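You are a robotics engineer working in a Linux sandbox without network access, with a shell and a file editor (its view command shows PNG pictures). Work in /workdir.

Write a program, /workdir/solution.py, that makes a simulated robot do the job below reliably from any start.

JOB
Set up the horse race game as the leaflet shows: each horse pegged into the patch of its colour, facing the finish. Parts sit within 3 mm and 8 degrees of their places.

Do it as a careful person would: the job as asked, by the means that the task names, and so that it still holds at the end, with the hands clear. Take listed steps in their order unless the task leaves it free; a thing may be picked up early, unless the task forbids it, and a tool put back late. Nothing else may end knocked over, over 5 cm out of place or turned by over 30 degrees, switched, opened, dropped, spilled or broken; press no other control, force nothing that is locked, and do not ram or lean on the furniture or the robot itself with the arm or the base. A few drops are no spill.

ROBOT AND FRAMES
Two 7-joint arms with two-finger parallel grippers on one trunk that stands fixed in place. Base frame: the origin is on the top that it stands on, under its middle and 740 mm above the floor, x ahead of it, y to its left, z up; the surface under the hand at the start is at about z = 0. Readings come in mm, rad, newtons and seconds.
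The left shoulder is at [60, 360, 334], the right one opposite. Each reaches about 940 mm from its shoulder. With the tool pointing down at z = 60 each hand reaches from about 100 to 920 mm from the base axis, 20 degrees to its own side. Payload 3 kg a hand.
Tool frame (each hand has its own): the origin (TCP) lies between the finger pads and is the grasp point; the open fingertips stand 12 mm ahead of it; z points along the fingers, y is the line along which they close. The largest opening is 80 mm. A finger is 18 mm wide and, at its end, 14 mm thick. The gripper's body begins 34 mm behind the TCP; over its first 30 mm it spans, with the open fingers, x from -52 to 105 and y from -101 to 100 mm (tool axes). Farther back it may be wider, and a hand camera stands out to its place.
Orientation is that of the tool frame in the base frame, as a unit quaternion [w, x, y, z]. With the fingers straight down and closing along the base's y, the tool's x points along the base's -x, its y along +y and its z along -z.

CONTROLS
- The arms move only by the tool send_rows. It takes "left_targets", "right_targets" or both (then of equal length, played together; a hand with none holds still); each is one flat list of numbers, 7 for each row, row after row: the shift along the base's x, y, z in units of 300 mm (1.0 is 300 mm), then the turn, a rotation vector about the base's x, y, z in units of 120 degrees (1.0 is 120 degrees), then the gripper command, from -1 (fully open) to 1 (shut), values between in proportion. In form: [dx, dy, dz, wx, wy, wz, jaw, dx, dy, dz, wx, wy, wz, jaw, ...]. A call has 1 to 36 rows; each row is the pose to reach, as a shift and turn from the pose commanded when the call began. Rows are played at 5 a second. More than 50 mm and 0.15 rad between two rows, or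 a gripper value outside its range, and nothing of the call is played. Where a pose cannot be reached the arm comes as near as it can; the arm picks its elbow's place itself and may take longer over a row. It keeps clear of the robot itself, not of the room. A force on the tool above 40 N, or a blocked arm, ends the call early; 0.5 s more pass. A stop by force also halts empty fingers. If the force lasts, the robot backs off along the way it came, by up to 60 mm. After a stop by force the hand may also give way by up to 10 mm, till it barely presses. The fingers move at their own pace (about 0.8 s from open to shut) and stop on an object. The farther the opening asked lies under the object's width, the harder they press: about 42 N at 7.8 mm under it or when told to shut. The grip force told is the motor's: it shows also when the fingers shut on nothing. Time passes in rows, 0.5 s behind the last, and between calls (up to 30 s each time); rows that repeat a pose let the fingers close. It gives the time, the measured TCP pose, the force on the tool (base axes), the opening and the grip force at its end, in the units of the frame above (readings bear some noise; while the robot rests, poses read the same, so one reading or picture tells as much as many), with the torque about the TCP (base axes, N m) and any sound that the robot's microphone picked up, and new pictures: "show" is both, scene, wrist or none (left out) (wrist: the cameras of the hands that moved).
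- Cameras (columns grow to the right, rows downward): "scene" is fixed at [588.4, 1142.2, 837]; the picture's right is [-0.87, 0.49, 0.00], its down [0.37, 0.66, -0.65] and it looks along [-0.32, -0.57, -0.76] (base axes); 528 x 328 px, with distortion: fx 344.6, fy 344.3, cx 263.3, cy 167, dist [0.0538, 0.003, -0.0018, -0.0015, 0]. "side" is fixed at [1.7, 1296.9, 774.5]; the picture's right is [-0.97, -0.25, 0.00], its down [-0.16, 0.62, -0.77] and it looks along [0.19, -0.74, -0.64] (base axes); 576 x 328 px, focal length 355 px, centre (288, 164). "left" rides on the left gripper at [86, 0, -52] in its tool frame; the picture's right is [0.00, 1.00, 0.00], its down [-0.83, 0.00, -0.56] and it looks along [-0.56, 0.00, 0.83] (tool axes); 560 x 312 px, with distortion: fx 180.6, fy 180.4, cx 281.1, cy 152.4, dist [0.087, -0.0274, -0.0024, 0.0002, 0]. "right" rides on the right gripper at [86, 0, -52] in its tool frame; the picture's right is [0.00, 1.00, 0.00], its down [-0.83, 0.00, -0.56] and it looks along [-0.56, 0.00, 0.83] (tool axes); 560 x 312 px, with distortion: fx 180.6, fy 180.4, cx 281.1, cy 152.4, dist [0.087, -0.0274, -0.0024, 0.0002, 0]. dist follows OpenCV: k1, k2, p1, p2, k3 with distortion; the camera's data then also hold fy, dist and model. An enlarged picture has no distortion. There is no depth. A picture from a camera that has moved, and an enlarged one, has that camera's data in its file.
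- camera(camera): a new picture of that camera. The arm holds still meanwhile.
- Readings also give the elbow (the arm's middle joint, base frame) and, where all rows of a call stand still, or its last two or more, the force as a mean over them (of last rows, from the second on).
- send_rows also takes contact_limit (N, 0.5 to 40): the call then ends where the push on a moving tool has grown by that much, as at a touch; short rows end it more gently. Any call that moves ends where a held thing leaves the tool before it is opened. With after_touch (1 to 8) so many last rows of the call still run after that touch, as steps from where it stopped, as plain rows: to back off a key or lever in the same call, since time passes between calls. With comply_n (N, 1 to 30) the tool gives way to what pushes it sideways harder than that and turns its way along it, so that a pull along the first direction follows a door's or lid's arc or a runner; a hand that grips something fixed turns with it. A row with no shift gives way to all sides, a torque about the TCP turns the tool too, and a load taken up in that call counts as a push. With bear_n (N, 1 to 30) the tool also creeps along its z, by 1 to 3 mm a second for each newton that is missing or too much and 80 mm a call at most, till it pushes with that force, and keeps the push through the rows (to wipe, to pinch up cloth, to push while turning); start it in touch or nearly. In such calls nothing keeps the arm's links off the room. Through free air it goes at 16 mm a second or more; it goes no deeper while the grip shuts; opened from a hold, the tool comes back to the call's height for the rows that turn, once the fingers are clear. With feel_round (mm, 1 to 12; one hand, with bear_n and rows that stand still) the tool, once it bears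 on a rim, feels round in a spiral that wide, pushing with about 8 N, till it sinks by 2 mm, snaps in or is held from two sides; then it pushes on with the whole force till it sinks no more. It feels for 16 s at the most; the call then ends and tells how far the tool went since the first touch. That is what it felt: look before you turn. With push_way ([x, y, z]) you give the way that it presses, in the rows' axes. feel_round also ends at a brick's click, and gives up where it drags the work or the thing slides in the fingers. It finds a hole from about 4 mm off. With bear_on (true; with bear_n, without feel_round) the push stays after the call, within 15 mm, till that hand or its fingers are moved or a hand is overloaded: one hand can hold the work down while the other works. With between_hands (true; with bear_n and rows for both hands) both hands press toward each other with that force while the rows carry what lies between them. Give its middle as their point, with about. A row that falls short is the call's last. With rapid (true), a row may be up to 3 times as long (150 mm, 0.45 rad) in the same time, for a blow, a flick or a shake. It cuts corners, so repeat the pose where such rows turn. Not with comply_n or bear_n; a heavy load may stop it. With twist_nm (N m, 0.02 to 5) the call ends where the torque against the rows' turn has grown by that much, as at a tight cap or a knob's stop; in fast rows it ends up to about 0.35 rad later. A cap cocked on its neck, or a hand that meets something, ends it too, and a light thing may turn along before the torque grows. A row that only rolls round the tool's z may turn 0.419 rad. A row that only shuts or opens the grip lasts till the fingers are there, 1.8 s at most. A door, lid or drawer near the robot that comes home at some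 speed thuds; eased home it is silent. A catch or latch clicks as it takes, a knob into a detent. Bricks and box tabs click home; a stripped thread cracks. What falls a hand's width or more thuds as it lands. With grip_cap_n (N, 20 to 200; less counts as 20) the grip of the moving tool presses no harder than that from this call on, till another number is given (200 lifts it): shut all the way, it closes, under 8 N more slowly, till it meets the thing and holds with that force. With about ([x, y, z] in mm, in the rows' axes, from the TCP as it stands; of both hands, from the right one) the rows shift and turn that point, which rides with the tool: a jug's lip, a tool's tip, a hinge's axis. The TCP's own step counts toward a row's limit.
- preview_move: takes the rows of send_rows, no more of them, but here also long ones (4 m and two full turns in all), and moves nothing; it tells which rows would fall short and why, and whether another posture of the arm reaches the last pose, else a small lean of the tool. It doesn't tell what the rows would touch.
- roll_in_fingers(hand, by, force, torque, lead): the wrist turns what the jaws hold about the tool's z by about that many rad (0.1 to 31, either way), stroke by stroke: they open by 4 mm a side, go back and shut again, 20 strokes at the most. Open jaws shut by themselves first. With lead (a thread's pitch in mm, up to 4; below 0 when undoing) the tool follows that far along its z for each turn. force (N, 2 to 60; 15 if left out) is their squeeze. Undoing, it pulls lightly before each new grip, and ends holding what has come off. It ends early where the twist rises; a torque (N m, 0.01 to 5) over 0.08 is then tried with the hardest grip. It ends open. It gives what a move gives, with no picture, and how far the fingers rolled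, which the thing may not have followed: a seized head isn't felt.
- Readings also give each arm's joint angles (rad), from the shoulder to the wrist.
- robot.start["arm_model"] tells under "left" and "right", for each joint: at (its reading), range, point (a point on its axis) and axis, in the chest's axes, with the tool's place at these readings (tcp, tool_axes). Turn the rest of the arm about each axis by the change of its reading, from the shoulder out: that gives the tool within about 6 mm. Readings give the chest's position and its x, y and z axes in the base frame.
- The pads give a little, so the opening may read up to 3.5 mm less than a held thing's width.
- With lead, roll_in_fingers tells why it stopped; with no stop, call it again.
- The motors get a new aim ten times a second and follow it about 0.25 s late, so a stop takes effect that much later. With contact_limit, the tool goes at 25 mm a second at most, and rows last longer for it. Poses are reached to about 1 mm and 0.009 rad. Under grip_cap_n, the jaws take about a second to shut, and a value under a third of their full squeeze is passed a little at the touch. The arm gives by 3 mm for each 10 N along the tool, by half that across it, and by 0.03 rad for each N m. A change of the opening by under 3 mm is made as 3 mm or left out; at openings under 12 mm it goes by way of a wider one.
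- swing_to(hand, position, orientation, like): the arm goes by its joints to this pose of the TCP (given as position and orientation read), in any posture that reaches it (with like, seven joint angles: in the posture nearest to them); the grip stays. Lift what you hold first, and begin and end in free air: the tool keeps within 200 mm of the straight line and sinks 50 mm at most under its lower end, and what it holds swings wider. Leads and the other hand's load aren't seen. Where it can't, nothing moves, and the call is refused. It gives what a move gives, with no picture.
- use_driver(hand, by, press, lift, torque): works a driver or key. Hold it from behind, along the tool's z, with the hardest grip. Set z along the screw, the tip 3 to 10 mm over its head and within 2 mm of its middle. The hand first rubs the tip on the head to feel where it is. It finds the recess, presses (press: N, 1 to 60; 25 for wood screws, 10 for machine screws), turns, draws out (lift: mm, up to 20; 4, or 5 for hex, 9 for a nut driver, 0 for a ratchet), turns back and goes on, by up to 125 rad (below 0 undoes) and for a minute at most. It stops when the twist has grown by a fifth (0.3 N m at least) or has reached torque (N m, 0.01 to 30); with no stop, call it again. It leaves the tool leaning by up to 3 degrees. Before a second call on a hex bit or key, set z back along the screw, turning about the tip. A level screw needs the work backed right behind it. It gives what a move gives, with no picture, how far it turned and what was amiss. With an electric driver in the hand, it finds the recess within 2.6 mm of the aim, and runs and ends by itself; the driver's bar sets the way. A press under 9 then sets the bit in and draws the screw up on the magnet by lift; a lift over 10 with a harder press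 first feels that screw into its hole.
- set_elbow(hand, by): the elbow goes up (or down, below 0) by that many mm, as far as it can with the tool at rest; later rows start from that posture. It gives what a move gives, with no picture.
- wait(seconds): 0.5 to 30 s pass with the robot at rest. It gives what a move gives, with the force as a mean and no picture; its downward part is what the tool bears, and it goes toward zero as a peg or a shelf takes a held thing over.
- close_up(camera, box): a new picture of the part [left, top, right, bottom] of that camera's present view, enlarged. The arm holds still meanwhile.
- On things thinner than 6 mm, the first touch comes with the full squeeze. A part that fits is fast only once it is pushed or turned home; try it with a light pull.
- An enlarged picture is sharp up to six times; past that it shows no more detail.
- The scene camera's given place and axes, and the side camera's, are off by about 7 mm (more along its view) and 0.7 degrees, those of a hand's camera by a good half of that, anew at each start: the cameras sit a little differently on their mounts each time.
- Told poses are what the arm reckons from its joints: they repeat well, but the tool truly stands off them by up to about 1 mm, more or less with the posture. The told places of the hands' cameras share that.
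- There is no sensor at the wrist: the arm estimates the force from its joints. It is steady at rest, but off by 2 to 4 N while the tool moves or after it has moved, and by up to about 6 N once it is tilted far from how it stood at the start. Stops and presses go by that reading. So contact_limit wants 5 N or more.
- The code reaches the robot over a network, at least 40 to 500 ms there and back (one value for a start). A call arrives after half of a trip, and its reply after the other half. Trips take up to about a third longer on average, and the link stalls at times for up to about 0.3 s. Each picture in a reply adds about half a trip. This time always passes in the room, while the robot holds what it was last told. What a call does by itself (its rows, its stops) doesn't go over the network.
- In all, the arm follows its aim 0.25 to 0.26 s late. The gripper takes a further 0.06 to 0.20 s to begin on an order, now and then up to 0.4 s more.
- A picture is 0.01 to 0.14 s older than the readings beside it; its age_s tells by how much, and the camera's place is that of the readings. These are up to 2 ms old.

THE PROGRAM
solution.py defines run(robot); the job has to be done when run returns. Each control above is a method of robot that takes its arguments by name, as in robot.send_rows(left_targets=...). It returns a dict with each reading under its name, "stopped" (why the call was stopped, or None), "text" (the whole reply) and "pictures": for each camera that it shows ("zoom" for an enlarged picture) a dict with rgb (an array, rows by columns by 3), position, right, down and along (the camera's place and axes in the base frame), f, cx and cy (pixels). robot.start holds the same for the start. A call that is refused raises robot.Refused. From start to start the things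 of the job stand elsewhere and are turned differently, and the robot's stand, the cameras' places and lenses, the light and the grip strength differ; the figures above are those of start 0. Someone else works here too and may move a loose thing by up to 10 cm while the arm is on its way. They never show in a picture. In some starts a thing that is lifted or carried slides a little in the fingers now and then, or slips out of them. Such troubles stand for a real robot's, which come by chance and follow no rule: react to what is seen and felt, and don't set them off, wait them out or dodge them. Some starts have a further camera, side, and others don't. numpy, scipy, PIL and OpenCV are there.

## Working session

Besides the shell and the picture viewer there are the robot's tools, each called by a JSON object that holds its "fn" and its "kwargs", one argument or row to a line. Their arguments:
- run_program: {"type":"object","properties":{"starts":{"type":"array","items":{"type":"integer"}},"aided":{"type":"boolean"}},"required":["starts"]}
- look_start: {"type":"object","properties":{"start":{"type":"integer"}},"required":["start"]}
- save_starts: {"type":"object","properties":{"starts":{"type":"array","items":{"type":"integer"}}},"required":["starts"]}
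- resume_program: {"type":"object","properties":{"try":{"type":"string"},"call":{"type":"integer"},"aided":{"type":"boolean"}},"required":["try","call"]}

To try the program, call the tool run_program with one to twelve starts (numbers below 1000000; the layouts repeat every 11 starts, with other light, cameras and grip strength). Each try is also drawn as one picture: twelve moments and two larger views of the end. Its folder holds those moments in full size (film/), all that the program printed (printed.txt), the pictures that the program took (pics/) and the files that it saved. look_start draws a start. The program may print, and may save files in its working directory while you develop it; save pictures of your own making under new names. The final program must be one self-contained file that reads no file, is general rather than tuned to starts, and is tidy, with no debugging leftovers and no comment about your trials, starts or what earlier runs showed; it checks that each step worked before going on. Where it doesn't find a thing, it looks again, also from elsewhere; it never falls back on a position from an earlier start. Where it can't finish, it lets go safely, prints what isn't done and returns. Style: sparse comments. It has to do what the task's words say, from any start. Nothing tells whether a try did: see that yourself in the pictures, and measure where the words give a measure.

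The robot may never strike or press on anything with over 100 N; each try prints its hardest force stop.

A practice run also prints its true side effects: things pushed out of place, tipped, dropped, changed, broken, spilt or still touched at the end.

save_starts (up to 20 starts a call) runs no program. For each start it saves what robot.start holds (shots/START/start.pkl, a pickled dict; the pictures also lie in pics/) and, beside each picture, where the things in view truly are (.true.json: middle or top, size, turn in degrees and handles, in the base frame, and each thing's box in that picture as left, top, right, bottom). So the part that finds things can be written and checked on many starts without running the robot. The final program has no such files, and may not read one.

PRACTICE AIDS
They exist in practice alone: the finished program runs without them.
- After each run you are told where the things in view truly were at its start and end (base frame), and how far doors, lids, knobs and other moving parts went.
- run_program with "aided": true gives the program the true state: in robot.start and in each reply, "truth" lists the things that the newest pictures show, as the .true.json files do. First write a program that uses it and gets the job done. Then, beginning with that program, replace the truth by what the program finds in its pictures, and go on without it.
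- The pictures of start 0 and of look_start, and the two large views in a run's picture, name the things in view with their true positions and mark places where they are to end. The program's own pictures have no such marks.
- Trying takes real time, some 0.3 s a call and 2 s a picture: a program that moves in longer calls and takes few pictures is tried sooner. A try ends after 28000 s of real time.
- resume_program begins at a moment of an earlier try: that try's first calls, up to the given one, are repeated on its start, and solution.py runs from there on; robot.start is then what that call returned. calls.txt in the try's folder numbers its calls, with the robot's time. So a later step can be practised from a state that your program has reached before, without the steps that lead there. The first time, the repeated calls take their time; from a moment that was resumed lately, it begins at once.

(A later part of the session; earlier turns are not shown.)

```bash
cd /workdir && cat src/h_planning.py
```

```text
# ---------------------------------------------------------------- choosing grips

# A hold is the part's pose in the tool frame; a station is where and how an arm takes or leaves the part.
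Hold = namedtuple("Hold", "T width cost")
Station = namedtuple("Station", "cost arm hold T q opening closing")
Meeting = namedtuple("Meeting", "giver giving taker taking hold T")
RISE, BACK_OFF, HANDOVER_COST = 60, 55, 5
AJAR, PUSH_GAP = 15, 6
BEHIND, ON_TOP = Hold(EYE, 0, 0), Hold(EYE, 0, 0)

# Closing axis, middle of the gripped spot, width there and a cost.
GRIP_SPOTS = {
    HORSE: [(s * axis, *rest) for s in (1, -1) for axis, *rest in (
        (Y_AXIS, (0, 0, 22), 10, 0), (Y_AXIS, (-10, 0, 23), 10, .5), (Y_AXIS, (10, 0, 24), 10, .4), (Y_AXIS, (17, 0, 31), 10, 1.5),
        (X_AXIS, (0, 0, 22), 62, 1.5), (X_AXIS, (0, 0, -1), 50, .5), (Z_AXIS, (-3, 0, 15), 30.5, 1.5))],
    FENCE: [(Y_AXIS, (x, 0, z), width, cost + (z - 19) / 20) for z in (19, 25)
            for x, width, cost in ((0, 10, .1), (-24, 8, 0), (24, 8, 0), (-48, 10, 1.5), (48, 10, 1.5))]
    + [(Z_AXIS, (0, 0, 15), 30, .5), (Z_AXIS, (-30, 0, 18.5), 20, .3), (Z_AXIS, (30, 0, 18.5), 20, .3)],
    CUP: [(Y_AXIS, (0, 0, 32), 25.6, 0), (Y_AXIS, (0, 0, 2), 22, .5)],
    POST: [(Y_AXIS, (0, 0, z), 14, cost) for z, cost in ((18, .5), (32, .2), (46, 0), (57, 0), (67, .3))],
    BEAM: [(axis, (x, 0, z), width, abs(x) / 100) for axis, z, width in ((Y_AXIS, 14, 16), (Z_AXIS, 13, 26))
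           for x in (-75, -55, -30, 0, 30, 55, 75)]}
# Roll and yaw by which the hand may be askew to the part, from square on to bold.
SKEWS = [[(0, 0)], list(lattice((0, -4, 4, -8, 8), (0,))),
         [*lattice((0, -8, 8, -16, 16), (0, -15, 15, -30, 30)), *lattice((-25, 25, -35, 35), (0,))]]


def is_watchable(shape, hold):
    """Whether the hand's camera can tell how far along a held beam is, by its lettering or an end."""
    d = apply(inv(CAMERA) @ hold, np.array([(x, 0, shape.hi[2]) for x in (shape.lo[0], shape.hi[0])]))
    return shape is not BEAM or abs(hold[1, 2]) > .9 or (np.abs(d[:, 1]) < .72 * d[:, 2]).any()


def is_end_on(shape, hold):
    """Whether the hand's camera looks along a held post, which hides how it leans."""
    return shape is POST and abs(unit(hold[:3, 3] - CAMERA[:3, 3]) @ hold[:3, 2]) > .95


@functools.cache
def holds_of(shape):
    holds = []
    for axis, centre, width, cost in GRIP_SPOTS[shape]:
        tools = np.array([frame(axis, np.roll(np.abs(axis), 1), centre) @ turn("y", a) @ shift(z=-depth)
                          for a, depth in lattice(np.arange(0, 360, 15), (0, 4.5, 8.5) + (13,) * bool(axis[2]))])
        X = apply(inv(tools), shape.skin[::3])
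        free = np.minimum(clearance(PALM, X, 5) - 3.5, clearance(fingers(width + 1), X, 1)).min(1) > 0
        holds += [Hold(inv(T), width, cost + (np.linalg.norm(T[:3, 3] - centre) / 8) ** 2) for T in tools[free]]
    return [hold._replace(cost=hold.cost + 2 * is_end_on(shape, hold.T)) for hold in holds if is_watchable(shape, hold.T)]


def crowding(gap, least):
    return np.where(gap < least, np.inf, 2 * (1 - np.minimum(gap, 9) / 9) ** 2)


def hand_cost(cell, part, tools, opening):
    """A cost for each tool pose that grows as the hand nears anything but the part."""
    X = apply(tools, hand_points(opening))
    others = [apply(other.T, other.shape.hull) for other in cell.parts if other is not part and other.T is not None]
    others = np.vstack(others + [np.zeros((0, 3))])
    others = others[np.linalg.norm(others - tools[:, :3, 3].mean(0), axis=1) < 240]
    return (crowding(clearance([TABLE] + cell.floors(), X, 9).min(1), 1.2) / 2
            + crowding(clearance(cell.fixtures(), X, 9).min(1), 1.5)
            + crowding(clearance(PALM + fingers(opening), apply(inv(tools), others), 9).min(1, initial=9), 1.5))


def askew(tools, pivots, roll, yaw):
    axes = unit(np.cross(tools[:, :3, 1], Z_AXIS))
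    turns = Rotation.from_rotvec(np.radians(yaw) * Z_AXIS) * Rotation.from_rotvec(np.radians(roll) * axes)
    out = tools.copy()
    out[:, :3, :3], out[:, :3, 3] = turns.as_matrix() @ tools[:, :3, :3], pivots + turns.apply(tools[:, :3, 3] - pivots)
    return out


def approaches(cell, part, T, holds, skews, placing):
    """The free tool poses from above for the part at T: rows of cost, hold number, pose and opening."""
    square = T @ part.shape.symmetries[:, None] @ inv(np.array([hold.T for hold in holds]))
    slant = np.abs(square[..., 2, 1])
    turns, which = np.nonzero((square[..., 2, 2] < -.45) & (slant < np.clip(slant.min(0) + .05, .2, .2 if placing else .72)))
    square, found = square[turns, which], []
    widths = np.array([hold.width for hold in holds])[which]
    for roll, yaw in skews if len(square) else ():
        tools = askew(square, (T if placing else square)[..., :3, 3], roll, yaw)
        cost = abs(roll) / (3 if placing else 5) + abs(yaw) / 8 + 3 * (1 + tools[:, 2, 2])
        cost += placing * 10 * (tools[:, 2, 2] + .68).clip(0) + 8 * (np.abs(square[:, 2, 1]) - .2).clip(0)
        wanted = apply(tools, hand_points(10, fine=False))[..., 2].min(1) > 1
        for width, (spare, price) in itertools.product(set(widths), ((7, 0),) if placing else ((14, 0), (7, .8))):
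            rows = np.flatnonzero(wanted & (widths == width))
            opening = min(80, width + spare + .6 * abs(yaw) + .3 * abs(roll) * (not placing))
            if len(rows) and (roll or yaw) and not placing:
                rows = rows[clearance(PALM + fingers(opening), apply(inv(tools[rows]) @ T, part.shape.skin[::5]), 3).min(1) > 2]
            for i, near in zip(rows, hand_cost(cell, part, tools[rows], opening)) if len(rows) else ():
                wanted[i] = near > .8
                if near < np.inf:
                    found.append((cost[i] + near + price, which[i], tools[i], opening))
    return found


def stations(cell, part, found, holds, arms, closing=EYE):
    """For each arm and hold the best of the approaches, the cheapest first. Closing is a move that has to follow."""
    best, tools = {}, np.array([row[2] for row in found])
    for arm in arms if found else ():
        q, strain = arm.free_postures(closing @ tools, shift(z=RISE) @ tools, cell.solids(part), arm.other.berth(arm.other.rest))
        totals = strain + arm.reluctance + [row[0] + HANDOVER_COST * (closing is not EYE) for row in found]
        for i in np.argsort(totals)[:np.isfinite(totals).sum()]:
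            _, number, tool, opening = found[i]
            best.setdefault((arm, number), Station(totals[i], arm, holds[number], tool, q[i], opening, closing))
    return sorted(best.values(), key=lambda station: station.cost + station.hold.cost)


def takings(cell, part, holds, boldness):
    pegged = clearance(cell.floors(), apply(part.T, part.shape.hull)).min() < -5
    skews = SKEWS[min(boldness, 2 - pegged) * (not part.shape.is_round)]
    return stations(cell, part, approaches(cell, part, part.T, holds, skews, False), holds, cell.arms)


def hinged_leavings(cell, fence, goal, holds, arms, end):
    """Ways to set a fence ajar, with the peg at one end in its hole, and then to push its other end home."""
    reach = end * PEG_REACH[FENCE]
    yaw = end * AJAR * np.sign((inv(cell.board.T) @ goal)[1, 3])
    T = goal @ shift(reach) @ turn("z", yaw) @ shift(z=3) @ turn("y", end * 4.2) @ shift(-reach)
    if clearance(cell.part_solids(fence), apply(T, FENCE.hull)).min() < 3:
        return []
    free, home = (apply(place, np.array([-1.1 * reach, 0, 25])) * [1, 1, 0] for place in (T, goal))
    closing = shift(*home) @ turn("z", yaw / 2) @ shift(*-free)
    found = [(cost, number, tool, opening) for cost, number, tool, opening in approaches(cell, fence, T, holds, SKEWS[0], True)
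             if np.linalg.norm((tool[:3, 3] - free)[:2]) < 9 and hand_cost(cell, fence, closing @ tool[None], opening + 6) < np.inf]
    return stations(cell, fence, found, holds, arms, closing)


def leavings(cell, part, goal, holds, arms, boldness):
    strays = [solid for other in cell.loose() if other is not part for solid in other.solids()]
    if clearance(strays, apply(goal, part.shape.skin[::5])).min() < 2:
        return []
    skews = SKEWS[min(boldness, 1) * (not part.shape.is_round)]
    found = stations(cell, part, approaches(cell, part, goal, holds, skews, True), holds, arms)
    if part.shape is FENCE and boldness and not any(station.cost < HANDOVER_COST + 2 for station in found):
        found += [station for end in (1, -1) for station in hinged_leavings(cell, part, goal, holds, arms, end)]
    return sorted(found, key=lambda station: station.cost + station.hold.cost)


def sharing_costs(shape, first, seconds):
    """How well each second hold goes with the first: costs, and the second's tool pose in the first's frame."""
    tools = first.T @ shape.symmetries[::1 + shape.is_round, None] @ inv(np.array([hold.T for hold in seconds]))
    mine, gap = PALM + fingers(first.width + 10), np.zeros(tools.shape[:2])
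    apart = np.linalg.norm(tools[..., :3, 3] - 150 * tools[..., :3, 2] + 150 * Z_AXIS, axis=-1) > 150
    for width in {hold.width for hold in seconds}:
        rows = np.array([hold.width == width for hold in seconds]) & apart
        gap[rows] = clearance(mine, apply(tools[rows], hand_points(width + 14, fine=False)), 15).min(1, initial=15)
    cost = 1.5 * crowding(gap * .6, 2.5) + .6 * np.abs(tools[..., 2, 2] + .2)
    return cost.min(0), tools[cost.argmin(0), np.arange(len(seconds))]


def meeting(cell, part, giver, first, second, relative):
    """Postures in which the giver, with the first hold, can pass the part on, or None."""
    taker = giver.other
    sweeps = [relative @ shift(z=-back) for back in (0, 15, 35)] + [shift(z=back) @ relative for back in (15, 35)]
    if clearance(PALM + fingers(first.width + 10), apply(np.array(sweeps), hand_points(second.width + 14))).min() < 3.5:
        return None
    wrists = np.array([-200 * Z_AXIS, apply(relative, -200 * Z_AXIS)])
    across = unit(wrists[1] - wrists[0]) * np.sign(taker.chain.shoulder[1])
    middle = relative[:3, 3] / 2
    up = wrists.mean(0) - middle + [1, .1, 0]
    local = inv(frame(across, unit(up - (up @ across) * across), middle))
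    board = cell.board.T[1, 3]
    sideways = np.linspace(0, .8 * board, 2 + int(abs(board) / 150))
    places = lattice((300, 390, 480), sideways, (190, 260, 340), (-35, 0, 35), (0, 35, 70))
    tools = np.array([shift(x, y, z) @ turn("z", yaw) @ turn("y", -pitch) @ local for x, y, z, yaw, pitch in places])
    solids = cell.solids(part)
    giving, cost = giver.free_postures(tools, tools @ shift(z=-BACK_OFF), solids, [])
    taking, strain = taker.free_postures(tools @ relative, tools @ relative @ shift(z=-BACK_OFF), solids, [])
    cost = .5 * (cost + strain) + (places[:, 2] - 190) / 200 + np.abs(places[:, 1] - board) / 500
    laden = np.vstack([hand_points(first.width + 10, fine=False), apply(first.T, part.shape.hull)])
    for i in np.argsort(cost)[:min(40, np.isfinite(cost).sum())]:
        sides = (giver, giving[i], laden, taking[i]), (taker, taking[i], hand_points(second.width + 14, fine=False), giving[i])
        if all(arm.room(q, points, solids + STAND + arm.other.links(opposite)[:WRIST + 2])[0] > 22
               for arm, q, points, opposite in sides):
            return Meeting(giver, giving[i], taker, taking[i], second, relative)
    return None


def relays(cell, part, starts, ends):
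    """Ways from a start to an end by one or two hand-overs: their costs, ends and hand-overs, the cheapest first."""
    shape, holds, ways = part.shape, holds_of(part.shape), []
    for start in starts[:30]:
        others = [end for end in ends if end.arm is not start.arm][:60]
        for end, cost, relative in zip(others, *sharing_costs(shape, start.hold, [end.hold for end in others])) if others else ():
            ways.append((HANDOVER_COST + cost + end.hold.cost, start, end, [(start.arm, start.hold, end.hold, relative)]))
    if min((way[0] + way[1].cost + way[2].cost for way in ways), default=np.inf) > 3.2 * HANDOVER_COST:
        prices = np.array([hold.cost for hold in holds])
        for arm in cell.arms:
            firsts, lasts = ([(s, *sharing_costs(shape, s.hold, holds)) for s in [s for s in side if s.arm is arm][:10]]
                             for side in (starts, ends))
            for (start, there, outward), (end, back, inward) in itertools.product(firsts, lasts):
                i = np.argmin(there + back + prices)
                steps = [(arm, start.hold, holds[i], outward[i]), (arm.other, holds[i], end.hold, inv(inward[i]))]
                ways.append((2 * HANDOVER_COST + there[i] + back[i] + prices[i] + end.hold.cost, start, end, steps))
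    ways = [(cost + start.cost + start.hold.cost + end.cost, start, end, steps) for cost, start, end, steps in ways]
    return sorted((way for way in ways if way[0] < np.inf), key=lambda way: way[0])


def plan(cell, part, goal):
    """The cheapest way to bring the part to its goal: its cost and the stations and meetings on it, none if there is no way."""
    holds, holder, best = holds_of(part.shape), cell.holder(part), (np.inf, [])
    for boldness, enough in enumerate((7, 30, 0)):
        if holder:
            starts = [Station(0, holder, holder.held(), None, None, None, None)]
            ends = leavings(cell, part, goal, [starts[0].hold], [holder], boldness)
        else:
            starts, ends = takings(cell, part, holds, boldness), []
        if not ends or ends[0].cost > 2 * HANDOVER_COST:
            ends += leavings(cell, part, goal, holds, cell.arms, boldness)
        direct = [(start.cost + start.hold.cost + end.cost, [start, end]) for start in starts for end in ends
                  if start.arm is end.arm and start.hold is end.hold]
        best = min(direct + [best], key=lambda way: way[0])
        for cost, start, end, steps in relays(cell, part, starts, ends)[:12] if boldness and best[0] > 2 * HANDOVER_COST else ():
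            meetings = [meeting(cell, part, *step) for step in steps] if cost < best[0] else [None]
            if all(meetings):
                best = cost, [start, *meetings, end]
        if best[0] < enough:
            break
    return best


def hindrance(cell, part, goal, spot):
    """The seated part, if any, that has to come out again before this one can be gripped and set in."""
    def has_way_without(group):
        homes = [other.T for other in group]
        for other in group:
            other.T = shift(z=-500) @ other.T
        has_way = takings(cell, part, holds, 1) and leavings(cell, part, goal, holds, cell.arms, 1)
        for other, home in zip(group, homes):
            other.T = home
        return has_way

    holds = holds_of(part.shape)
    gaps = {other: clearance(other.solids(), spot, 200) for other in cell.parts if cell.is_seated(other)}
    near = sorted((other for other in gaps if gaps[other] < 150), key=gaps.get)[:4]
    beam = [other for other in gaps if other.shape is BEAM]
    groups = [[], beam] + [[other] for other in near] + [near[:count] for count in range(2, len(near) + 1)]
    for group in groups if near else ():
        group = list(dict.fromkeys(beam + group)) if group else []
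        if has_way_without(group):
            return group[:1]
    return []


def slides(cell, part):
    """Level shifts by which the part can be pushed over what it lies on, the shortest first."""
    X, floors, found = apply(part.T, part.shape.hull), cell.floors(), []
    limits = [(solid, min(solid.distance(X).min() - 3, 1)) for solid in cell.solids(part)[1:] + STAND]
    for bearing in np.radians(heading(cell.board.T[:3, 0]) + np.arange(0, 360, 2.5)):
        steps = np.arange(0, 400, 8)[:, None] * [np.cos(bearing), np.sin(bearing), 0]
        feet = (part.centre + steps) * [1, 1, 0] + Z_AXIS
        free = ((clearance(floors, feet) < 0) | (clearance(floors, feet[0]) > 0)) & (feet[:, 0] >= min(feet[0, 0], 60))
        for solid, least in limits:
            free &= clearance([solid], X + steps[:, None], 2).min(1) > least
        found += list(steps[np.logical_and.accumulate(free)][3:])
    return sorted(found, key=np.linalg.norm)


def tips_at(spot, yaw, tilt):
    """The tool pose that has the lowest edge of the shut fingers at a spot."""
    return shift(*spot) @ turn("z", yaw) @ DOWNWARD @ turn("y", tilt) @ shift(9 * np.sign(tilt), 0, -12)


def touches(cell, part, tools, costs, hold):
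    """The stations for those poses of the shut fingers that are free, the cheapest first."""
    costs = costs + hand_cost(cell, part, np.array(tools), 0) if tools else np.zeros(0)
    found = [(costs[i], i, tools[i], 0) for i in np.flatnonzero(costs < np.inf)]
    return stations(cell, part, found, [hold] * len(tools), cell.arms)


def pushes(cell, part, way):
    """The ways to set the shut fingers down behind the part so as to push it this way."""
    track = shift(*part.centre[:2]) @ turn("z", heading(way))
    X, tools, costs = apply(inv(track) @ part.T, part.shape.skin[::3]), [], []
    for aside, level, yaw, tilt in lattice((0, -14, 14), (3, 13, BOARD_HEIGHT + 3), np.arange(0, 360, 15), np.arange(-60, 61, 15)):
        T = tips_at((0, aside, level), yaw, tilt)
        low = apply(T, hand_points(0))
        low = low[low[:, 2] < max(X[:, 2].max(), level) + 3]
        ahead = X[(X[:, 1] > low[:, 1].min() - 4) & (X[:, 1] < low[:, 1].max() + 4) & (X[:, 2] > level + 1)]
        if len(ahead) > 5:
            tools.append(track @ shift(ahead[:, 0].min() - low[:, 0].max() - PUSH_GAP) @ T)
            costs.append(abs(aside) / 4 + level / 20 + abs(tilt) / 30 + 1.5 * abs(np.sin(np.radians(2 * yaw))))
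    return touches(cell, part, tools, costs, BEHIND)


def drags(cell, part):
    """The ways to set the shut fingers on top of a part that lies flat, so as to draw it along."""
    X, spots = apply(part.T, part.shape.skin), []
    top = X[(part.shape.normals @ part.T[2, :3] > .95) & (X[:, 2] > X[:, 2].max() - 5) & (np.ptp(X[:, 2]) < 28)]
    breadth = (np.linalg.norm(top[:, None] - top, axis=-1) < 7).sum(1)
    for i in np.argsort(-breadth):
        if breadth[i] > breadth.max() / 2 and all(np.linalg.norm(top[i] - spot) > max(11, part.shape.size / 9) for spot in spots):
            spots.append(top[i])
    ways = list(itertools.product(spots, range(0, 360, 15), (0, -10, 10, -20, 20, -30, 30, -45, 45)))
    costs = [np.linalg.norm(spot - part.centre) / 20 + abs(tilt) / 30 + 4 * part.shape.is_round for spot, _, tilt in ways]
    return touches(cell, part, [tips_at(*way) for way in ways], costs, ON_TOP)


def clear_share(cell, part, push, step):
    """How much of this shift the pushing arm can make while it stays clear."""
    arm, shares, hand = push.arm, span(0, 1, 15 / np.linalg.norm(step)), hand_points(0, fine=False)
    tools, track = np.array([shift(*share * step) @ push.T for share in shares]), [push.q]
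    tops, robot = [push.q], arm.other.berth(arm.other.rest)
    for T in tools[np.logical_and.accumulate(hand_cost(cell, part, tools, 0) < np.inf)][1:]:
        q = arm.nearest_posture(T, track[-1])
        above = None if q is None else arm.moved(q, RISE)
        if above is None or arm.travel(q, track[-1]) > .6 or arm.chain.slack(np.array([q, above])).min() < .08:
            break
        track.append(q)
        tops.append(above)
    gaps = np.min([arm.room(track, hand[:0], cell.solids(part)), arm.room(track, hand, robot), arm.room(tops, hand, robot)], 0)
    return shares[:len(track)][np.logical_and.accumulate(gaps > 2)].max(initial=0)


def shoving(cell, part):
    """How to push or draw a part that can't be gripped to where it can, or at least has more room; or None."""
    home, goals, best, from_above = part.T, [], (np.inf, None), drags(cell, part)
    lengthwise = heading(home[:3, (part.shape.hi - part.shape.lo).argmax()])
    for step in slides(cell, part):
        length = np.linalg.norm(step)
        if all(length / 40 < price + 12 and np.linalg.norm(step - other) > 20 + length / 8 for price, other in goals):
            part.T = shift(*step) @ home
            grips = [grip.cost + grip.hold.cost for grip in takings(cell, part, holds_of(part.shape), 0)]
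            room = clearance(cell.leaflet.solids() + KEEP_OFF, part.centre, 130)
            room += clearance(cell.part_solids(part), part.centre, 50)
            slant = abs(np.sin(2 * np.radians(heading(step) - lengthwise)))
            goals.append((length / 40 + min(grips + [40 - room / 8]) + 3 - room / 60 + 3 * slant, step))
    part.T = home
    for price, step in sorted(goals, key=lambda goal: goal[0])[:40]:
        step = step + PUSH_GAP * unit(step)
        for push in from_above[:30] + pushes(cell, part, step)[:30] if price + 1 < best[0] else ():
            share = clear_share(cell, part, push, step) if price + push.cost < best[0] else 0
            cost = price + push.cost + (share < 1) * (16 - 12 * share)
            if share * np.linalg.norm(step) > 20 + PUSH_GAP and cost < best[0]:
                best = cost, push._replace(closing=shift(*share * step))
    return best[1]
```

```bash
cd /workdir && cat src/e_motion.py
```

```text
# ---------------------------------------------------------------- moving an arm

JOINT_PACE = np.array([1, 1, 1, 1, .7, .7, .5])
TRANSIT_GAP = 14


class Halt(Exception):
    """A step did not work out."""


class Refusal(Halt):
    """The robot would not make a move."""


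class Stuck(Halt):
    """There is no step to take."""


class Lost(Stuck):
    """A part is nowhere to be seen."""


class Arm:
    def __init__(self, cell, side):
        self.cell, self.side = cell, side
        self.chain = Chain(cell.robot.start, side)
        self.lens = cell.robot.start["pictures"][side]
        self.cast, self.mount = colour_cast(self.lens["rgb"]), EYE
        self.load = self.hold = self.grasp = None
        self.opening, self.reluctance, self.barred, self.is_gauged = 80.0, 0, [], False
        self.read(cell.robot.start)
        self.rest = self.q

    @property
    def other(self):
        return next(arm for arm in self.cell.arms if arm is not self)

    @property
    def is_parked(self):
        return self.travel(self.rest) < .2

    def read(self, reply):
        rotation = Rotation.from_quat(np.roll(reply[self.side + "_orientation"], -1))
        self.T = pose(rotation.as_matrix(), reply[self.side + "_position"])
        self.q = np.array(reply[self.side + "_joint angles"], float)
        self.width = reply[self.side + "_grip_width"]
        if self.load:
            self.load.T = self.T @ self.hold

    def take(self, part, hold):
        self.load, self.hold, self.grasp, part.rivals = part, hold, hold, []

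    def held(self):
        return Hold(self.hold, self.width + 1, 0)

    def links(self, q=None):
        centres = self.chain.balls(self.chain.frames(self.q if q is None else q))[0]
        return [Ball(centre, radius) for centre, radius in zip(centres, BALLS[:, 4])]

    def hand(self, q=None):
        T = self.T if q is None else self.chain.frames(q)[0, 6]
        return [box.at(T) for box in PALM + fingers(self.width)]

    def body(self):
        return self.links() + self.hand()

    def berth(self, q=None):
        """The arm and the stand as the other arm has to pass them."""
        return STAND + [ball.grown(10) for ball in self.links(q)] + self.hand(q)

    def outline(self):
        points = hand_points(self.width, fine=False)
        return np.vstack([points, apply(self.hold, self.load.shape.hull)]) if self.load else points

    def gaps(self, q, points, *groups):
        """For each posture its least gap to the arm itself, to what the robot keeps off, and to each group of solids."""
        frames = self.chain.frames(q)
        balls, X, radii = self.chain.balls(frames), apply(frames[:, 6], points), BALLS[:, 4]
        own = [np.linalg.norm(X - balls[:, i, None], axis=-1) - radii[i] for i in range(WRIST - 1)]
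        own += [np.linalg.norm(balls[:, WRIST:] - balls[:, i, None], axis=-1) - radii[i] - radii[WRIST:] for i in range(ELBOW)]
        others = [[clearance(solids, X[:, :count]), clearance(solids, balls[:, UPPER_ARM:], 95) - radii[UPPER_ARM:]]
                  for solids, count in [(KEEP_OFF, HAND_COUNT)] + [(solids, None) for solids in groups]]
        return np.column_stack([np.hstack(gaps).min(1) for gaps in [own] + others])

    def room(self, q, points, solids):
        return self.gaps(q, points, solids).min(1)

    def is_free(self, q):
        """Which postures are well up in free air while the other arm rests."""
        solids = self.cell.solids(self.load) + self.other.berth(self.other.rest) + self.cell.low_air()
        return self.room(q, self.outline(), solids) > TRANSIT_GAP + 6

    def travel(self, q, start=None):
        return np.abs((q - (self.q if start is None else start)) * JOINT_PACE).max(-1)

    def nearest_posture(self, T, like):
        options = self.chain.postures(T[None])[0]
        distance = np.nan_to_num(np.linalg.norm(options - like, axis=1), nan=np.inf)
        return options[distance.argmin()] if distance.min() < 2 else None

    def moved(self, q, up=0, back=0):
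        """The posture near q with the tool raised or drawn back, or None."""
        return self.nearest_posture(shift(z=up) @ self.chain.frames(q)[0, 6] @ shift(z=-back), q)

    def folded(self, first, last):
        return np.array([first, -.45, 0, 2.35, 0, 1.24, last])

    def detours(self, goal):
        ends = [self.q, goal, (self.q + goal) / 2]
        raised = [self.moved(q, rise) for q in ends for rise in (45, 110, 200, 320)]
        facing = [heading(self.chain.frames(q)[0, 6, :3, 3] - self.chain.shoulder) for q in ends[:2]]
        folded = [self.folded(np.radians(a) * self.chain.signs[0], q[6]) for a in facing + [0] for q in ends[:2]]
        eased = [(a + b) / 2 for a, b in zip(ends, (folded[0], folded[3]))]
        return [q for q in raised + folded + eased if q is not None]

    def byways(self, goal):
        """Free postures scattered round both ends of a way and between them."""
        centres = np.repeat([self.q, goal, self.q, goal, (self.q + goal) / 2], 60, 0)
        spread = np.repeat([.12, .12, .35, .35, .5], 60)[:, None] / JOINT_PACE
        q = centres + spread * np.random.default_rng(0).normal(size=centres.shape)
        free = (self.chain.strain(q) < 6) & (self.chain.slack(q).min(1) > .1) & self.is_free(q)
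        return [posture for group, keep in zip(np.split(q, 5), np.split(free, 5)) for posture in group[keep][:6]]

    def route(self, goal, between, barred):
        """Those of the postures between through which the goal is reached in free air, or None."""
        groups = [self.cell.solids(self.load), self.other.berth()] + [[layer] for layer in self.cell.low_air()]
        nodes, points = [self.q, goal] + between, self.outline()
        tight = self.gaps(np.array(nodes[:2]), points, *groups) - 1.5
        if tight[1, :4].min() < 0:
            return None

        def passable(i, j):
            if any(self.travel(nodes[i], a) + self.travel(nodes[j], b) < .1 for a, b in barred):
                return False
            q = np.linspace(nodes[i], nodes[j], int(self.travel(nodes[j], nodes[i]) / .025) + 3)
            need = np.minimum(*(tight[k] + 40 * self.travel(q, nodes[k])[:, None] for k in (0, 1)))
            return (self.gaps(q, points, *groups) >= np.minimum(need, TRANSIT_GAP)).all()

        queue, reached = [(0, 0, (0,))], set()
        while queue:
            _, cost, path = heapq.heappop(queue)
            last = path[-1]
            if last in reached or (last and not passable(path[-2], last)):
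                continue
            if last == 1:
                return [nodes[i] for i in path[1:]]
            reached.add(last)
            for i in set(range(len(nodes))) - reached:
                further = cost + .6 + self.travel(nodes[i], nodes[last])
                heapq.heappush(queue, (further + self.travel(nodes[i], goal), further, path + (i,)))
        return None

    def legs(self, start, end):
        """Splits a swing so that the tool keeps near the straight line in each leg."""
        track = self.chain.frames(np.linspace(start, end, 9))[:, 6, :3, 3]
        bow = np.linalg.norm(track - np.linspace(track[0], track[-1], 9), axis=1).max()
        if bow < 130 and track[:, 2].min() > min(track[0, 2], track[-1, 2]) - 30:
            return [end]
        return self.legs(start, (start + end) / 2) + self.legs((start + end) / 2, end)

    def trace(self, q):
        """Rows along the track that the tool takes in a swing."""
        track = self.chain.frames(np.linspace(self.q, q, 200))[:, 6]
        steps = np.array([untwist(step) for step in inv(track[:-1]) @ track[1:]])
        length = np.cumsum(np.maximum(np.linalg.norm(steps[:, :3], axis=1) / 36, np.linalg.norm(steps[:, 3:], axis=1) / .11))
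        marks = np.linspace(0, length[-1], int(length[-1]) + 2)[1:37]
        return self.rows(track[1:][np.searchsorted(length, marks - 1e-9)])

    def swing(self, q):
        """Goes to a posture by the joints, or by rows where the robot won't swing; False if it will do neither."""
        T = self.chain.frames(q)[0, 6]
        try:
            reply = self.cell.call("swing_to", hand=self.side, position=T[:3, 3].tolist(), like=q.tolist(),
                                   orientation=np.roll(Rotation.from_matrix(T[:3, :3]).as_quat(), 1).tolist())
        except Refusal:
            rows = self.trace(q)
            if not self.reaches(rows):
                return False
            reply = self.cell.call("send_rows", **rows)
        self.check(reply)
        return True

    def follow(self, path):
        """Swings through postures till the arm has strayed from them; gives a stretch that was refused, if any."""
        for goal in path:
            start = self.q
            for q in self.legs(start, goal):
                if not self.swing(q):
                    return [(start, goal), (self.q, goal)]
                if self.travel(q) > .2:
                    return []
        return []

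    def go(self, goal):
        """Brings the arm to a posture, or one with the same tool pose, through free air; False if there is no way."""
        barred, T = [], self.chain.frames(goal)[0, 6]
        for _ in range(7):
            between = self.detours(goal)
            path = self.route(goal, between, barred) or self.route(goal, between + self.byways(goal), barred)
            if not path or len(barred) > 6:
                break
            barred += self.follow(path)
            if np.abs(apply(self.T, PALM_CORNERS) - apply(T, PALM_CORNERS)).max() < 8:
                return True
        return False

    def rows(self, poses):
        moves = (poses[:, :3, 3] - self.T[:3, 3]) / 300
        spins = Rotation.from_matrix(poses[:, :3, :3] @ self.T[:3, :3].T).as_rotvec() / np.radians(120)
        return {self.side + "_targets": np.c_[moves, spins, np.full(len(poses), 1 - self.opening / 40)].ravel().tolist()}

    def line(self, goals, step):
        poses = [self.T]
        for goal in goals:
            start, change = poses[-1], untwist(inv(poses[-1]) @ goal)
            count = int(max(np.linalg.norm(change[:3]) / step, np.linalg.norm(change[3:]) / .1)) + 1
            poses += [start @ twist(change * k / count) for k in range(1, count + 1)]
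        return self.rows(np.array(poses[1:37]))

    def reaches(self, rows):
        return "fall short" not in self.cell.robot.preview_move(**rows)["text"]

    def slide(self, *goals, step=25, **options):
        """Moves the tool in straight lines; True if it was stopped on the way."""
        reply = self.cell.call("send_rows", **self.line(goals, step), **options)
        self.check(reply, may_stop=True)
        return bool(reply["stopped"])

    def feel_down(self):
        """Bears down lightly and feels round for a hole."""
        rows = self.rows(np.array([self.T] * 2))
        self.check(self.cell.call("send_rows", **rows, bear_n=10, feel_round=3, push_way=[0, 0, -1]), may_stop=True)

    def rise(self, height):
        self.slide(shift(z=min(height, 12)) @ self.T, shift(z=height) @ self.T)

    def grip(self, opening):
        self.opening = float(opening)
        self.cell.call("send_rows", **{self.side + "_targets": [0] * 6 + [1 - self.opening / 40]})

    def check(self, reply, may_stop=False):
        if self.load and self.width < 3:
            part, self.load = self.load, None
            part.known = False
            raise Halt(f"the {part.name} slipped out")
        if reply["stopped"] and not may_stop:
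            raise Halt(f"the {self.side} arm was stopped")

    def choose_rest(self):
        """Folded, and turned as far outwards as the room allows."""
        outward = np.sign(self.chain.shoulder[1]) * self.chain.signs[0]
        options = np.array([self.folded(outward * a, -.8) for a in np.radians([-20, 0, 20, 45, 70, 90])])
        free = self.room(options, hand_points(80, fine=False), self.cell.bounds()) > 20
        self.rest = options[np.flatnonzero(free).max(initial=0)]

    def park(self):
        return self.is_parked or self.go(self.rest)

    def approach(self, q, up=0, back=0):
        """Goes to above or behind a posture, which is barred from then on if there is no way right up to it."""
        goal = self.moved(q, up, back)
        if goal is None or not self.go(goal) or not self.reaches(self.line(self.chain.frames(q)[:, 6], 25)):
            self.barred.append(q)
            raise Halt(f"the {self.side} arm has no way there")

    def free_postures(self, poses, before, things, robot):
        """For each tool pose the easiest posture that is clear there and at the pose before it, and its cost."""
        options, earlier = self.chain.postures(poses), self.chain.postures(before)
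        strain, hand = np.maximum(self.chain.strain(options), self.chain.strain(earlier)), hand_points(20, fine=False)
        strain[self.travel(options, earlier) > .7] = np.inf
        for barred in self.barred:
            strain[self.travel(options, barred) < .2] = np.inf
            strain[np.linalg.norm((poses - self.chain.frames(barred)[0, 6])[:, :3, 3], axis=1) < 80] += 2.5
        q, cost = options[:, 0].copy(), np.full(len(poses), np.inf)
        for choice in strain.argsort(1).T[[0, 3, 7, 12]]:
            rows = np.flatnonzero(strain[np.arange(len(poses)), choice] < np.minimum(cost, 14))
            if len(rows):
                there, above = options[rows, choice[rows]], earlier[rows, choice[rows]]
                gap = np.min([self.room(there, hand[:0], things), self.room(there, hand, robot),
                              self.room(above, hand, things + robot)], 0)
                trial = strain[rows, choice[rows]] + 2 * crowding(gap * .4, 1.6)
                better = rows[trial < cost[rows]]
                q[better], cost[better] = options[better, choice[better]], trial[trial < cost[rows]]
        return q, cost

    def best_postures(self, poses):
        """For each tool pose the easiest posture and its cost."""
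        q = self.chain.postures(poses)
        cost = self.chain.strain(q) + .35 * np.nan_to_num(self.travel(q))
        return q[np.arange(len(q)), cost.argmin(1)], cost.min(1)

    def look(self, points, zoom=None):
        """A picture of the hand's camera that takes in these points."""
        d = apply(inv(self.T @ CAMERA @ self.mount), points)
        ray = d[:, :2] / np.maximum(d[:, 2:], 1)
        ray *= 1 + .06 * dot(ray, ray).clip(0, 1.5)[:, None]
        uv = ray * self.lens["f"] + [self.lens["cx"], self.lens["cy"]]
        view = View(self.cell.photograph(self.side, uv.min(0) - 4, uv.max(0) + 4, zoom), self.cast, self.mount)
        hand = [box.at(view.tool) for box in PALM[:3] + fingers(self.width)]
        view.blockers = hand + self.links()[:WRIST] + self.other.body() + STAND
        return view
```

```bash
cd /workdir && cat src/j_job.py
```

```text
# ---------------------------------------------------------------- handling the parts

TOUCH, MOST_SHOVES = 8, 8
STAGES = (6, 11) + (len(SLOTS),) * 4
HELD_FAST, HELD_LOOSELY = (1, .6, 1, .8, .5, .8), (5, .6, 5, .8, 8, .8)


def inspect(arm, part):
    """Fits a resting part to a new picture, in each pose that it was thought to have: the picture, and its pose or None.

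    Less will do for a part that was doubted and then found again.
    """
    shape, finds = part.shape, [Find(max(BORNE_OUT - .12 * part.is_sure, .52 - .08 * part.doubts), None)]
    view, blockers = arm.look(shape.corners(part.T, 18)), arm.cell.obstructions(part)
    for guess in [part.T] + part.rivals:
        T, support = refine(shape, guess, [view], on_level(shape, guess, .6), blockers=blockers)
        if shape.offset(T, guess) < 8:
            finds.append(Find(support - .03 * (guess is not part.T), right_way_up(shape, T, [view], blockers)))
    part.rivals = []
    return view, ranked(finds)[0].T


def gauge(arm, view, pressed=False):
    """Measures how the held part lies between the fingers, which counts as changed only where that fits clearly better.

    A part that was just pressed down on two pegs may have turned about the pads, but hardly slid along them.
    """
    part, blockers = arm.load, arm.cell.obstructions(arm.load)

    def fit(slack, x=0, z=0, pitch=0):
        start = view.tool @ shift(x, 0, z) @ turn("y", pitch) @ arm.grasp
        T, support = refine(part.shape, start, [view], slack, view.tool, blockers=blockers)
        return support, inv(view.tool) @ T

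    support, hold = fit(HELD_FAST)
    if pressed:
        fits = [fit(HELD_FAST, pitch=pitch) for pitch in ((0,) if part.shape.is_round else (-9, -6, -3, 3, 6, 9))]
    else:
        fits = [fit(HELD_LOOSELY, *slip) for slip in [np.zeros(3), *np.diag([4, 4, 7]), *-np.diag([4, 4, 7])]]
    if support < BORNE_OUT + .1 * (not pressed):
        fits += [fit(HELD_LOOSELY, *slip) for slip in lattice((0, -9, 9), (0, -9, 9, 18), (0, -14, 14, -28, 28))]
    better, slid = max(fits, key=lambda pair: pair[0])
    if better > max(support + .06, BORNE_OUT):
        arm.take(part, slid)
    elif support > BORNE_OUT:
        arm.hold = hold
    seen, arm.is_gauged = view.tool @ arm.hold, max(support, better) > BORNE_OUT
    if arm.is_gauged and right_way_up(part.shape, seen, [view], blockers) is not seen:
        arm.take(part, arm.hold @ FLIPS[part.shape].T)
    part.T = arm.T @ arm.hold
    return max(support, better)


def close_on(arm, hold):
    """Shuts the fingers; True if what they have is as wide as meant."""
    opening = arm.opening
    arm.grip(0)
    if abs(arm.width - hold.width) < 4.5:
        return True
    arm.grip(opening)
    return False


def pick(cell, part, station):
    arm = station.arm
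    arm.other.park()
    arm.grip(station.opening)
    arm.approach(station.q, up=RISE)
    view, seen = inspect(arm, part)
    if seen is None:
        part.doubts += 1
        if part.doubts > 2:
            arm.barred.append(station.q)
        return hunt(cell, part, [view])
    if part.shape.offset(seen, part.T) > 8:
        part.T = seen
        return
    target = seen @ inv(part.T) @ station.T @ inv(view.tool) @ arm.T
    across = (station.T if part.shape.is_round else part.T @ inv(station.hold.T))[:3, 1]
    way_in = shift(*22 * unit(Z_AXIS - across[2] * across))
    touched = arm.slide(shift(z=RISE - 30) @ way_in @ target, way_in @ target, target, contact_limit=TOUCH)
    if touched and arm.T[2, 3] > target[2, 3] + 2:
        arm.rise(1.5)
    short = max(0, arm.T[2, 3] - target[2, 3])
    if short > 8.5 or not close_on(arm, station.hold):
        arm.rise(RISE)
        arm.barred.append(station.q)
        part.known = False
        raise Halt(f"the {part.name} was missed")
    arm.take(part, inv(shift(z=short) @ target) @ target @ station.hold.T)
    for margin in (12, 40, 40):
        arm.rise(RISE)
        support = gauge(arm, arm.look(part.shape.corners(part.T, margin)))
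        if (support > BORNE_OUT or margin > 12) and apply(part.T, part.shape.hull)[:, 2].min() > 20:
            break


def hand_over(part, meeting):
    giver, taker = meeting.giver, meeting.taker
    taker.park()
    taker.grip(meeting.hold.width + 14)
    giver.approach(meeting.giving)
    taker.approach(meeting.taking, back=BACK_OFF)
    planned = giver.hold
    gauge(giver, giver.look(part.shape.corners(part.T, 12)))
    if part.shape.offset(planned, giver.hold) > 5:
        return
    view = taker.look(part.shape.corners(part.T, 15))
    seen, support = refine(part.shape, part.T, [view], (2, 2, 2, .6, .6, .6), giver.T)
    target = (seen if support > BORNE_OUT else part.T) @ inv(planned) @ meeting.T @ inv(view.tool) @ taker.T
    taker.slide(target @ shift(z=8 - BACK_OFF), target, contact_limit=TOUCH)
    if np.linalg.norm((taker.T - target)[:3, 3]) > 3.5 or not close_on(taker, meeting.hold):
        taker.slide(taker.T @ shift(z=-BACK_OFF), contact_limit=2 * TOUCH)
        taker.barred.append(meeting.taking)
        raise Halt(f"the {part.name} was not handed over")
    giver.load = None
    taker.take(part, inv(meeting.T) @ planned)
    giver.grip(giver.width + 11)
    giver.slide(giver.T @ shift(z=-BACK_OFF), contact_limit=2 * TOUCH)
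    giver.park()
    gauge(taker, taker.look(part.shape.corners(part.T, 12)))


def aim(arm, seat):
    """The tool pose that brings the held part to a pose on the board, by one picture of both."""
    cell, part = arm.cell, arm.load
    view = arm.look(np.vstack([part.shape.corners(part.T, 6), part.shape.corners(cell.board.T @ seat, 30)]))
    gauge(arm, view)
    blockers = cell.part_solids()
    board, support = refine(BOARD, cell.board.T, [view], (5, 5, 1, .15, .15, 2), blockers=blockers, most=900)
    if support < BORNE_OUT or np.linalg.norm(((board - cell.board.T) @ seat)[:3, 3]) > BOARD_DRIFT:
        arm.rise(RISE)
        find_board(cell)
        raise Halt("the board was not where it had been")
    cell.move_floor(cell.board, levelled(board, cell.board.T[2, 3]))
    return board @ seat @ inv(arm.hold) @ inv(view.tool) @ arm.T


def height_over(arm, target):
    """How far the higher end of the held part is from being down."""
    ends = apply(arm.hold, arm.load.shape.corners())
    return (apply(arm.T, ends) - apply(target, ends))[:, 2].max()


def insert(arm, target, seat):
    """Lowers the held part onto its place, feeling for the holes if it stands on their rims; True once it is down."""
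    part, hold = arm.load, arm.hold
    arm.slide(shift(z=PEG + 3) @ target, shift(z=-4) @ target, step=4, contact_limit=6)
    landed = height_over(arm, target)
    if arm.is_gauged and 3 < landed < PEG + 8:
        arm.feel_down()
    if not -8 < height_over(arm, target) < max(6, landed - PEG + 2):
        return False
    view = arm.look(part.shape.corners(part.T, 12))
    seen, support = refine(part.shape, seat, [view], SEAT_SLACK, seat, blockers=arm.cell.obstructions(part))
    is_seen_down = support > max(BORNE_OUT, gauge(arm, view, pressed=True) - .05) and part.shape.offset(seen, seat) < 3.5
    return is_seen_down or part.shape.offset(hold, arm.hold) < 5


def push_home(arm, closing):
    """Turns a fence that stands ajar about its one peg, between loosened fingers, till the other peg drops in."""
    arm.load = None
    arm.grip(19)
    home = closing @ arm.T
    arm.slide(shift(*6 * unit((home - arm.T)[:3, 3])) @ home, step=2, contact_limit=6)
    arm.slide(home, step=3)


def release(arm, opening):
    arm.load = None
    arm.grip(opening)
    arm.rise(RISE)


def confirm_seat(arm, part, seat):
    """Checks that a part just let go is down, from right above and, if that leaves a doubt, from other sides."""
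    cell, view = arm.cell, arm.look(part.shape.corners(seat, 18))
    part.T = seat
    part.known = check_seat(cell, part, seat, [view])
    if not cell.is_seated(part):
        hunt(cell, part)
    if not cell.is_seated(part):
        raise Halt(f"the {part.name} is not down")


def place(cell, part, slot, station):
    arm = station.arm
    seat = inv(cell.board.T) @ station.T @ station.hold.T
    arm.other.park()
    arm.approach(station.q, up=RISE)
    target = aim(arm, seat)
    for _ in range(3):
        if part.shape.offset(station.hold.T, arm.hold) > 5:
            return arm.rise(max(0, target[2, 3] + RISE - arm.T[2, 3]))
        arm.slide(shift(z=max(0, PEG + 5 - height_over(arm, target))) @ arm.T, shift(z=PEG + 9) @ target, contact_limit=2 * TOUCH)
        target = aim(arm, seat)
        if part.shape.offset(station.hold.T, arm.hold) <= 5 and insert(arm, target, cell.board.T @ slot):
            if station.closing is not EYE:
                push_home(arm, station.closing)
            release(arm, station.opening + 6 * (station.closing is not EYE))
            return confirm_seat(arm, part, cell.board.T @ slot)
    arm.rise(RISE)
    arm.barred.append(station.q)
    raise Halt(f"the {part.name} did not go in")


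def set_aside(cell, arm):
    """Lays the held part down on a free spot of the table, if it can in a way in which it rests."""
    part, things, opening = arm.load, cell.solids(arm.load), min(80, arm.width + 14)
    spots, rng = table_spots(cell), np.random.default_rng(len(arm.barred))
    spots = spots[clearance(cell.leaflet.solids() + KEEP_OFF, spots, 100) > 70]
    hanging = shift(z=2 + arm.outline()[:, 2].max()) @ DOWNWARD @ arm.hold
    for rests in (resting_poses(part.shape, [0]), [hanging]):
        poses = np.array([shift(x, y) @ turn("z", rng.uniform(0, 360)) @ rng.choice(rests) @ rng.choice(part.shape.symmetries)
                          for x, y, _ in rng.choice(spots, 3000)])
        tools = poses @ inv(arm.hold)
        free = (tools[:, 2, 2] < -.4) & (clearance(things[1:], apply(poses, part.shape.hull)).min(1) > 20)
        tools = tools[free & (clearance(things, apply(tools, hand_points(opening, fine=False))).min(1) > 1)][:200]
        q, cost = arm.free_postures(tools, shift(z=RISE) @ tools, things, arm.other.berth(arm.other.rest))
        if np.isfinite(cost).any():
            arm.other.park()
            arm.approach(q[cost.argmin()], up=RISE)
            return put_down(arm)
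    raise Halt(f"there is no room to lay down the {part.name}")


def put_down(arm):
    """Lowers the held part till it bears on something, and lets go."""
    part = arm.load
    arm.slide(shift(z=-apply(part.T, part.shape.hull)[:, 2].min() - 5) @ arm.T, contact_limit=6)
    part.known = False
    release(arm, min(80, arm.width + 14))


def shove(cell, part, station):
    """Moves a part along with the shut fingers, set behind it or bearing lightly on its top."""
    arm, way = station.arm, unit(station.closing[:3, 3])
    arm.other.park()
    arm.grip(0)
    arm.approach(station.q, up=RISE)
    view, seen = inspect(arm, part)
    if seen is None and (part.doubts < 2 or not part.is_sure):
        part.doubts += 1
        part.not_at += [part.centre] * (not part.is_sure)
        return hunt(cell, part, [view])
    if seen is not None and part.shape.offset(seen, part.T) > 8:
        part.T = seen
        return
    moved, on_top = np.zeros(3) if seen is None else apply(seen, part.shape.centre) - part.centre, station.hold is ON_TOP
    moved = moved - 4 * Z_AXIS if on_top else (moved @ way) * way
    start, part.known = shift(*moved) @ station.T @ inv(view.tool) @ arm.T, False
    if not arm.slide(shift(z=30) @ start, shift(z=10) @ start, contact_limit=TOUCH):
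        arm.slide(start, step=2, contact_limit=6)
    if arm.T[2, 3] < start[2, 3] + (9 if on_top else 2.5):
        start = shift(z=-2 * on_top) @ arm.T
        arm.slide(start, station.closing @ start, contact_limit=TOUCH + 10 * on_top)
        part.T = shift(*(arm.T - start)[:2, 3]) @ part.T
        if not on_top:
            arm.slide(shift(*-4 * way) @ arm.T)
    arm.rise(RISE)
    if arm.T[2, 3] < start[2, 3] + RISE / 2:
        arm.slide(shift(z=RISE) @ start, contact_limit=TOUCH)


# ---------------------------------------------------------------- the job

def choose(cell, parts, goal):
    """That one of the parts that is easiest to bring to the goal, and the way; those on or right by the board come first."""
    strays = [part for part in parts if clearance(cell.board.solids(), part.centre, 50) < 40 and part.shoves < MOST_SHOVES]
    best = None
    for part in sorted(strays or parts, key=lambda part: np.linalg.norm(part.centre - goal[:3, 3])):
        if best is None or best[0] > HANDOVER_COST + 2:
            way = *plan(cell, part, goal), part
            best = min(best or way, way, key=lambda way: way[0])
    return best[2], best[1]


def make_room(cell, part, goal):
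    """Moves a part that has no way to its goal, or one that is in the way there, to where it is easier to handle."""
    blocked = not leavings(cell, part, goal, holds_of(part.shape), cell.arms, 2)
    spot = goal[:3, 3] if blocked else part.centre
    gaps = {other: clearance(other.solids(), spot, 200) for other in cell.loose()}
    gaps.update({other: 45 for other in hindrance(cell, part, goal, spot)})
    near = [other for other in gaps if gaps[other] < 110 and other.shoves < MOST_SHOVES]
    for other in sorted(near, key=lambda other: gaps[other] + 30 * other.shoves):
        other.shoves += 1
        for station in takings(cell, other, holds_of(other.shape), 2)[:1]:
            pick(cell, other, station)
            return set_aside(cell, station.arm) if station.arm.load else None
        station = None if cell.is_seated(other) else shoving(cell, other)
        if station:
            return shove(cell, other, station)
    part.known = False
    raise Stuck(f"there is no way to bring the {part.name} to its place")


def advance(cell, name, slot):
    """Takes the next step towards having a part in this slot."""
    for part in cell.parts:
        if part.T is not None and not part.known:
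            attempt(hunt, cell, part)
            return
    parts, goal = [part for part in cell.parts if part.name == name and not cell.is_seated(part)], cell.board.T @ slot
    if any(arm.load not in parts + [None] for arm in cell.arms):
        return empty_hands(cell)
    if name == "beam" and "post" in dict(cell.unfilled()):
        raise Stuck("the posts are not up")
    if not any(part.known for part in parts):
        return hunt(cell, parts[0])
    part, steps = choose(cell, [part for part in parts if cell.holder(part)] or [part for part in parts if part.known], goal)
    if not steps and cell.holder(part):
        set_aside(cell, cell.holder(part))
    elif not steps:
        make_room(cell, part, goal)
    elif not cell.holder(part):
        pick(cell, part, steps[0])
    elif len(steps) > 2:
        hand_over(part, steps[1])
    else:
        place(cell, part, slot, steps[1])


def attempt(step, *arguments):
    """Takes a step, and gives the trouble that ended it, if any."""
    try:
        step(*arguments)
    except Exception as trouble:
        print("Setback:", trouble)
        return trouble
    return None


def empty_hands(cell):
    for arm in cell.arms:
        for _ in range(3):
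            if arm.load:
                attempt(set_aside, cell, arm)
        if arm.load:
            attempt(put_down, arm)


def fill(cell, name, slot):
    """Works at a slot till it is filled or too much has gone wrong, starting afresh with empty hands now and then."""
    for _ in range(3):
        for arm in cell.arms:
            arm.barred.clear()
        setbacks = []
        for _ in range(24):
            if not cell.is_filled(name, slot) and len(setbacks) < 4 and not any(isinstance(trouble, Stuck) for trouble in setbacks):
                setbacks += filter(None, [attempt(advance, cell, name, slot)])
        empty_hands(cell)
        if Lost in map(type, setbacks):
            return


def review(cell):
    """Checks the board and each part on it from above, and from other sides what is left in doubt."""
    slots, views = {part: inv(cell.board.T) @ part.T for part in cell.parts if cell.is_seated(part)}, []
    for _ in range(3):
        for view in tour(cell, np.array([part.centre for part in slots]), views) if slots else ():
            confirm_board(cell, view)
            views.append(view)
        for part, slot in slots.items():
            part.known = check_seat(cell, part, cell.board.T @ slot, views)
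        slots = {part: slot for part, slot in slots.items() if not cell.is_seated(part)}


def set_up(cell, slots):
    """Fills these slots in their order and checks them, at once where something was heard to fall."""
    for count, step in enumerate(slots):
        fill(cell, *step)
        if cell.heard_fall:
            cell.heard_fall = False
            attempt(review, cell)
            for earlier in slots[:count + 1]:
                fill(cell, *earlier)
    attempt(review, cell)


def run(robot):
    cell = Cell(robot)
    if any(attempt(get_ready, cell) is None for _ in range(2)):
        for count in STAGES:
            if cell.unfilled():
                set_up(cell, SLOTS[:count])
    for arm in cell.arms:
        attempt(arm.park)
    undone = ", ".join(name for name, _ in cell.unfilled())
    print(f"Not set up: {undone}" if undone else "The game is set up.")
```

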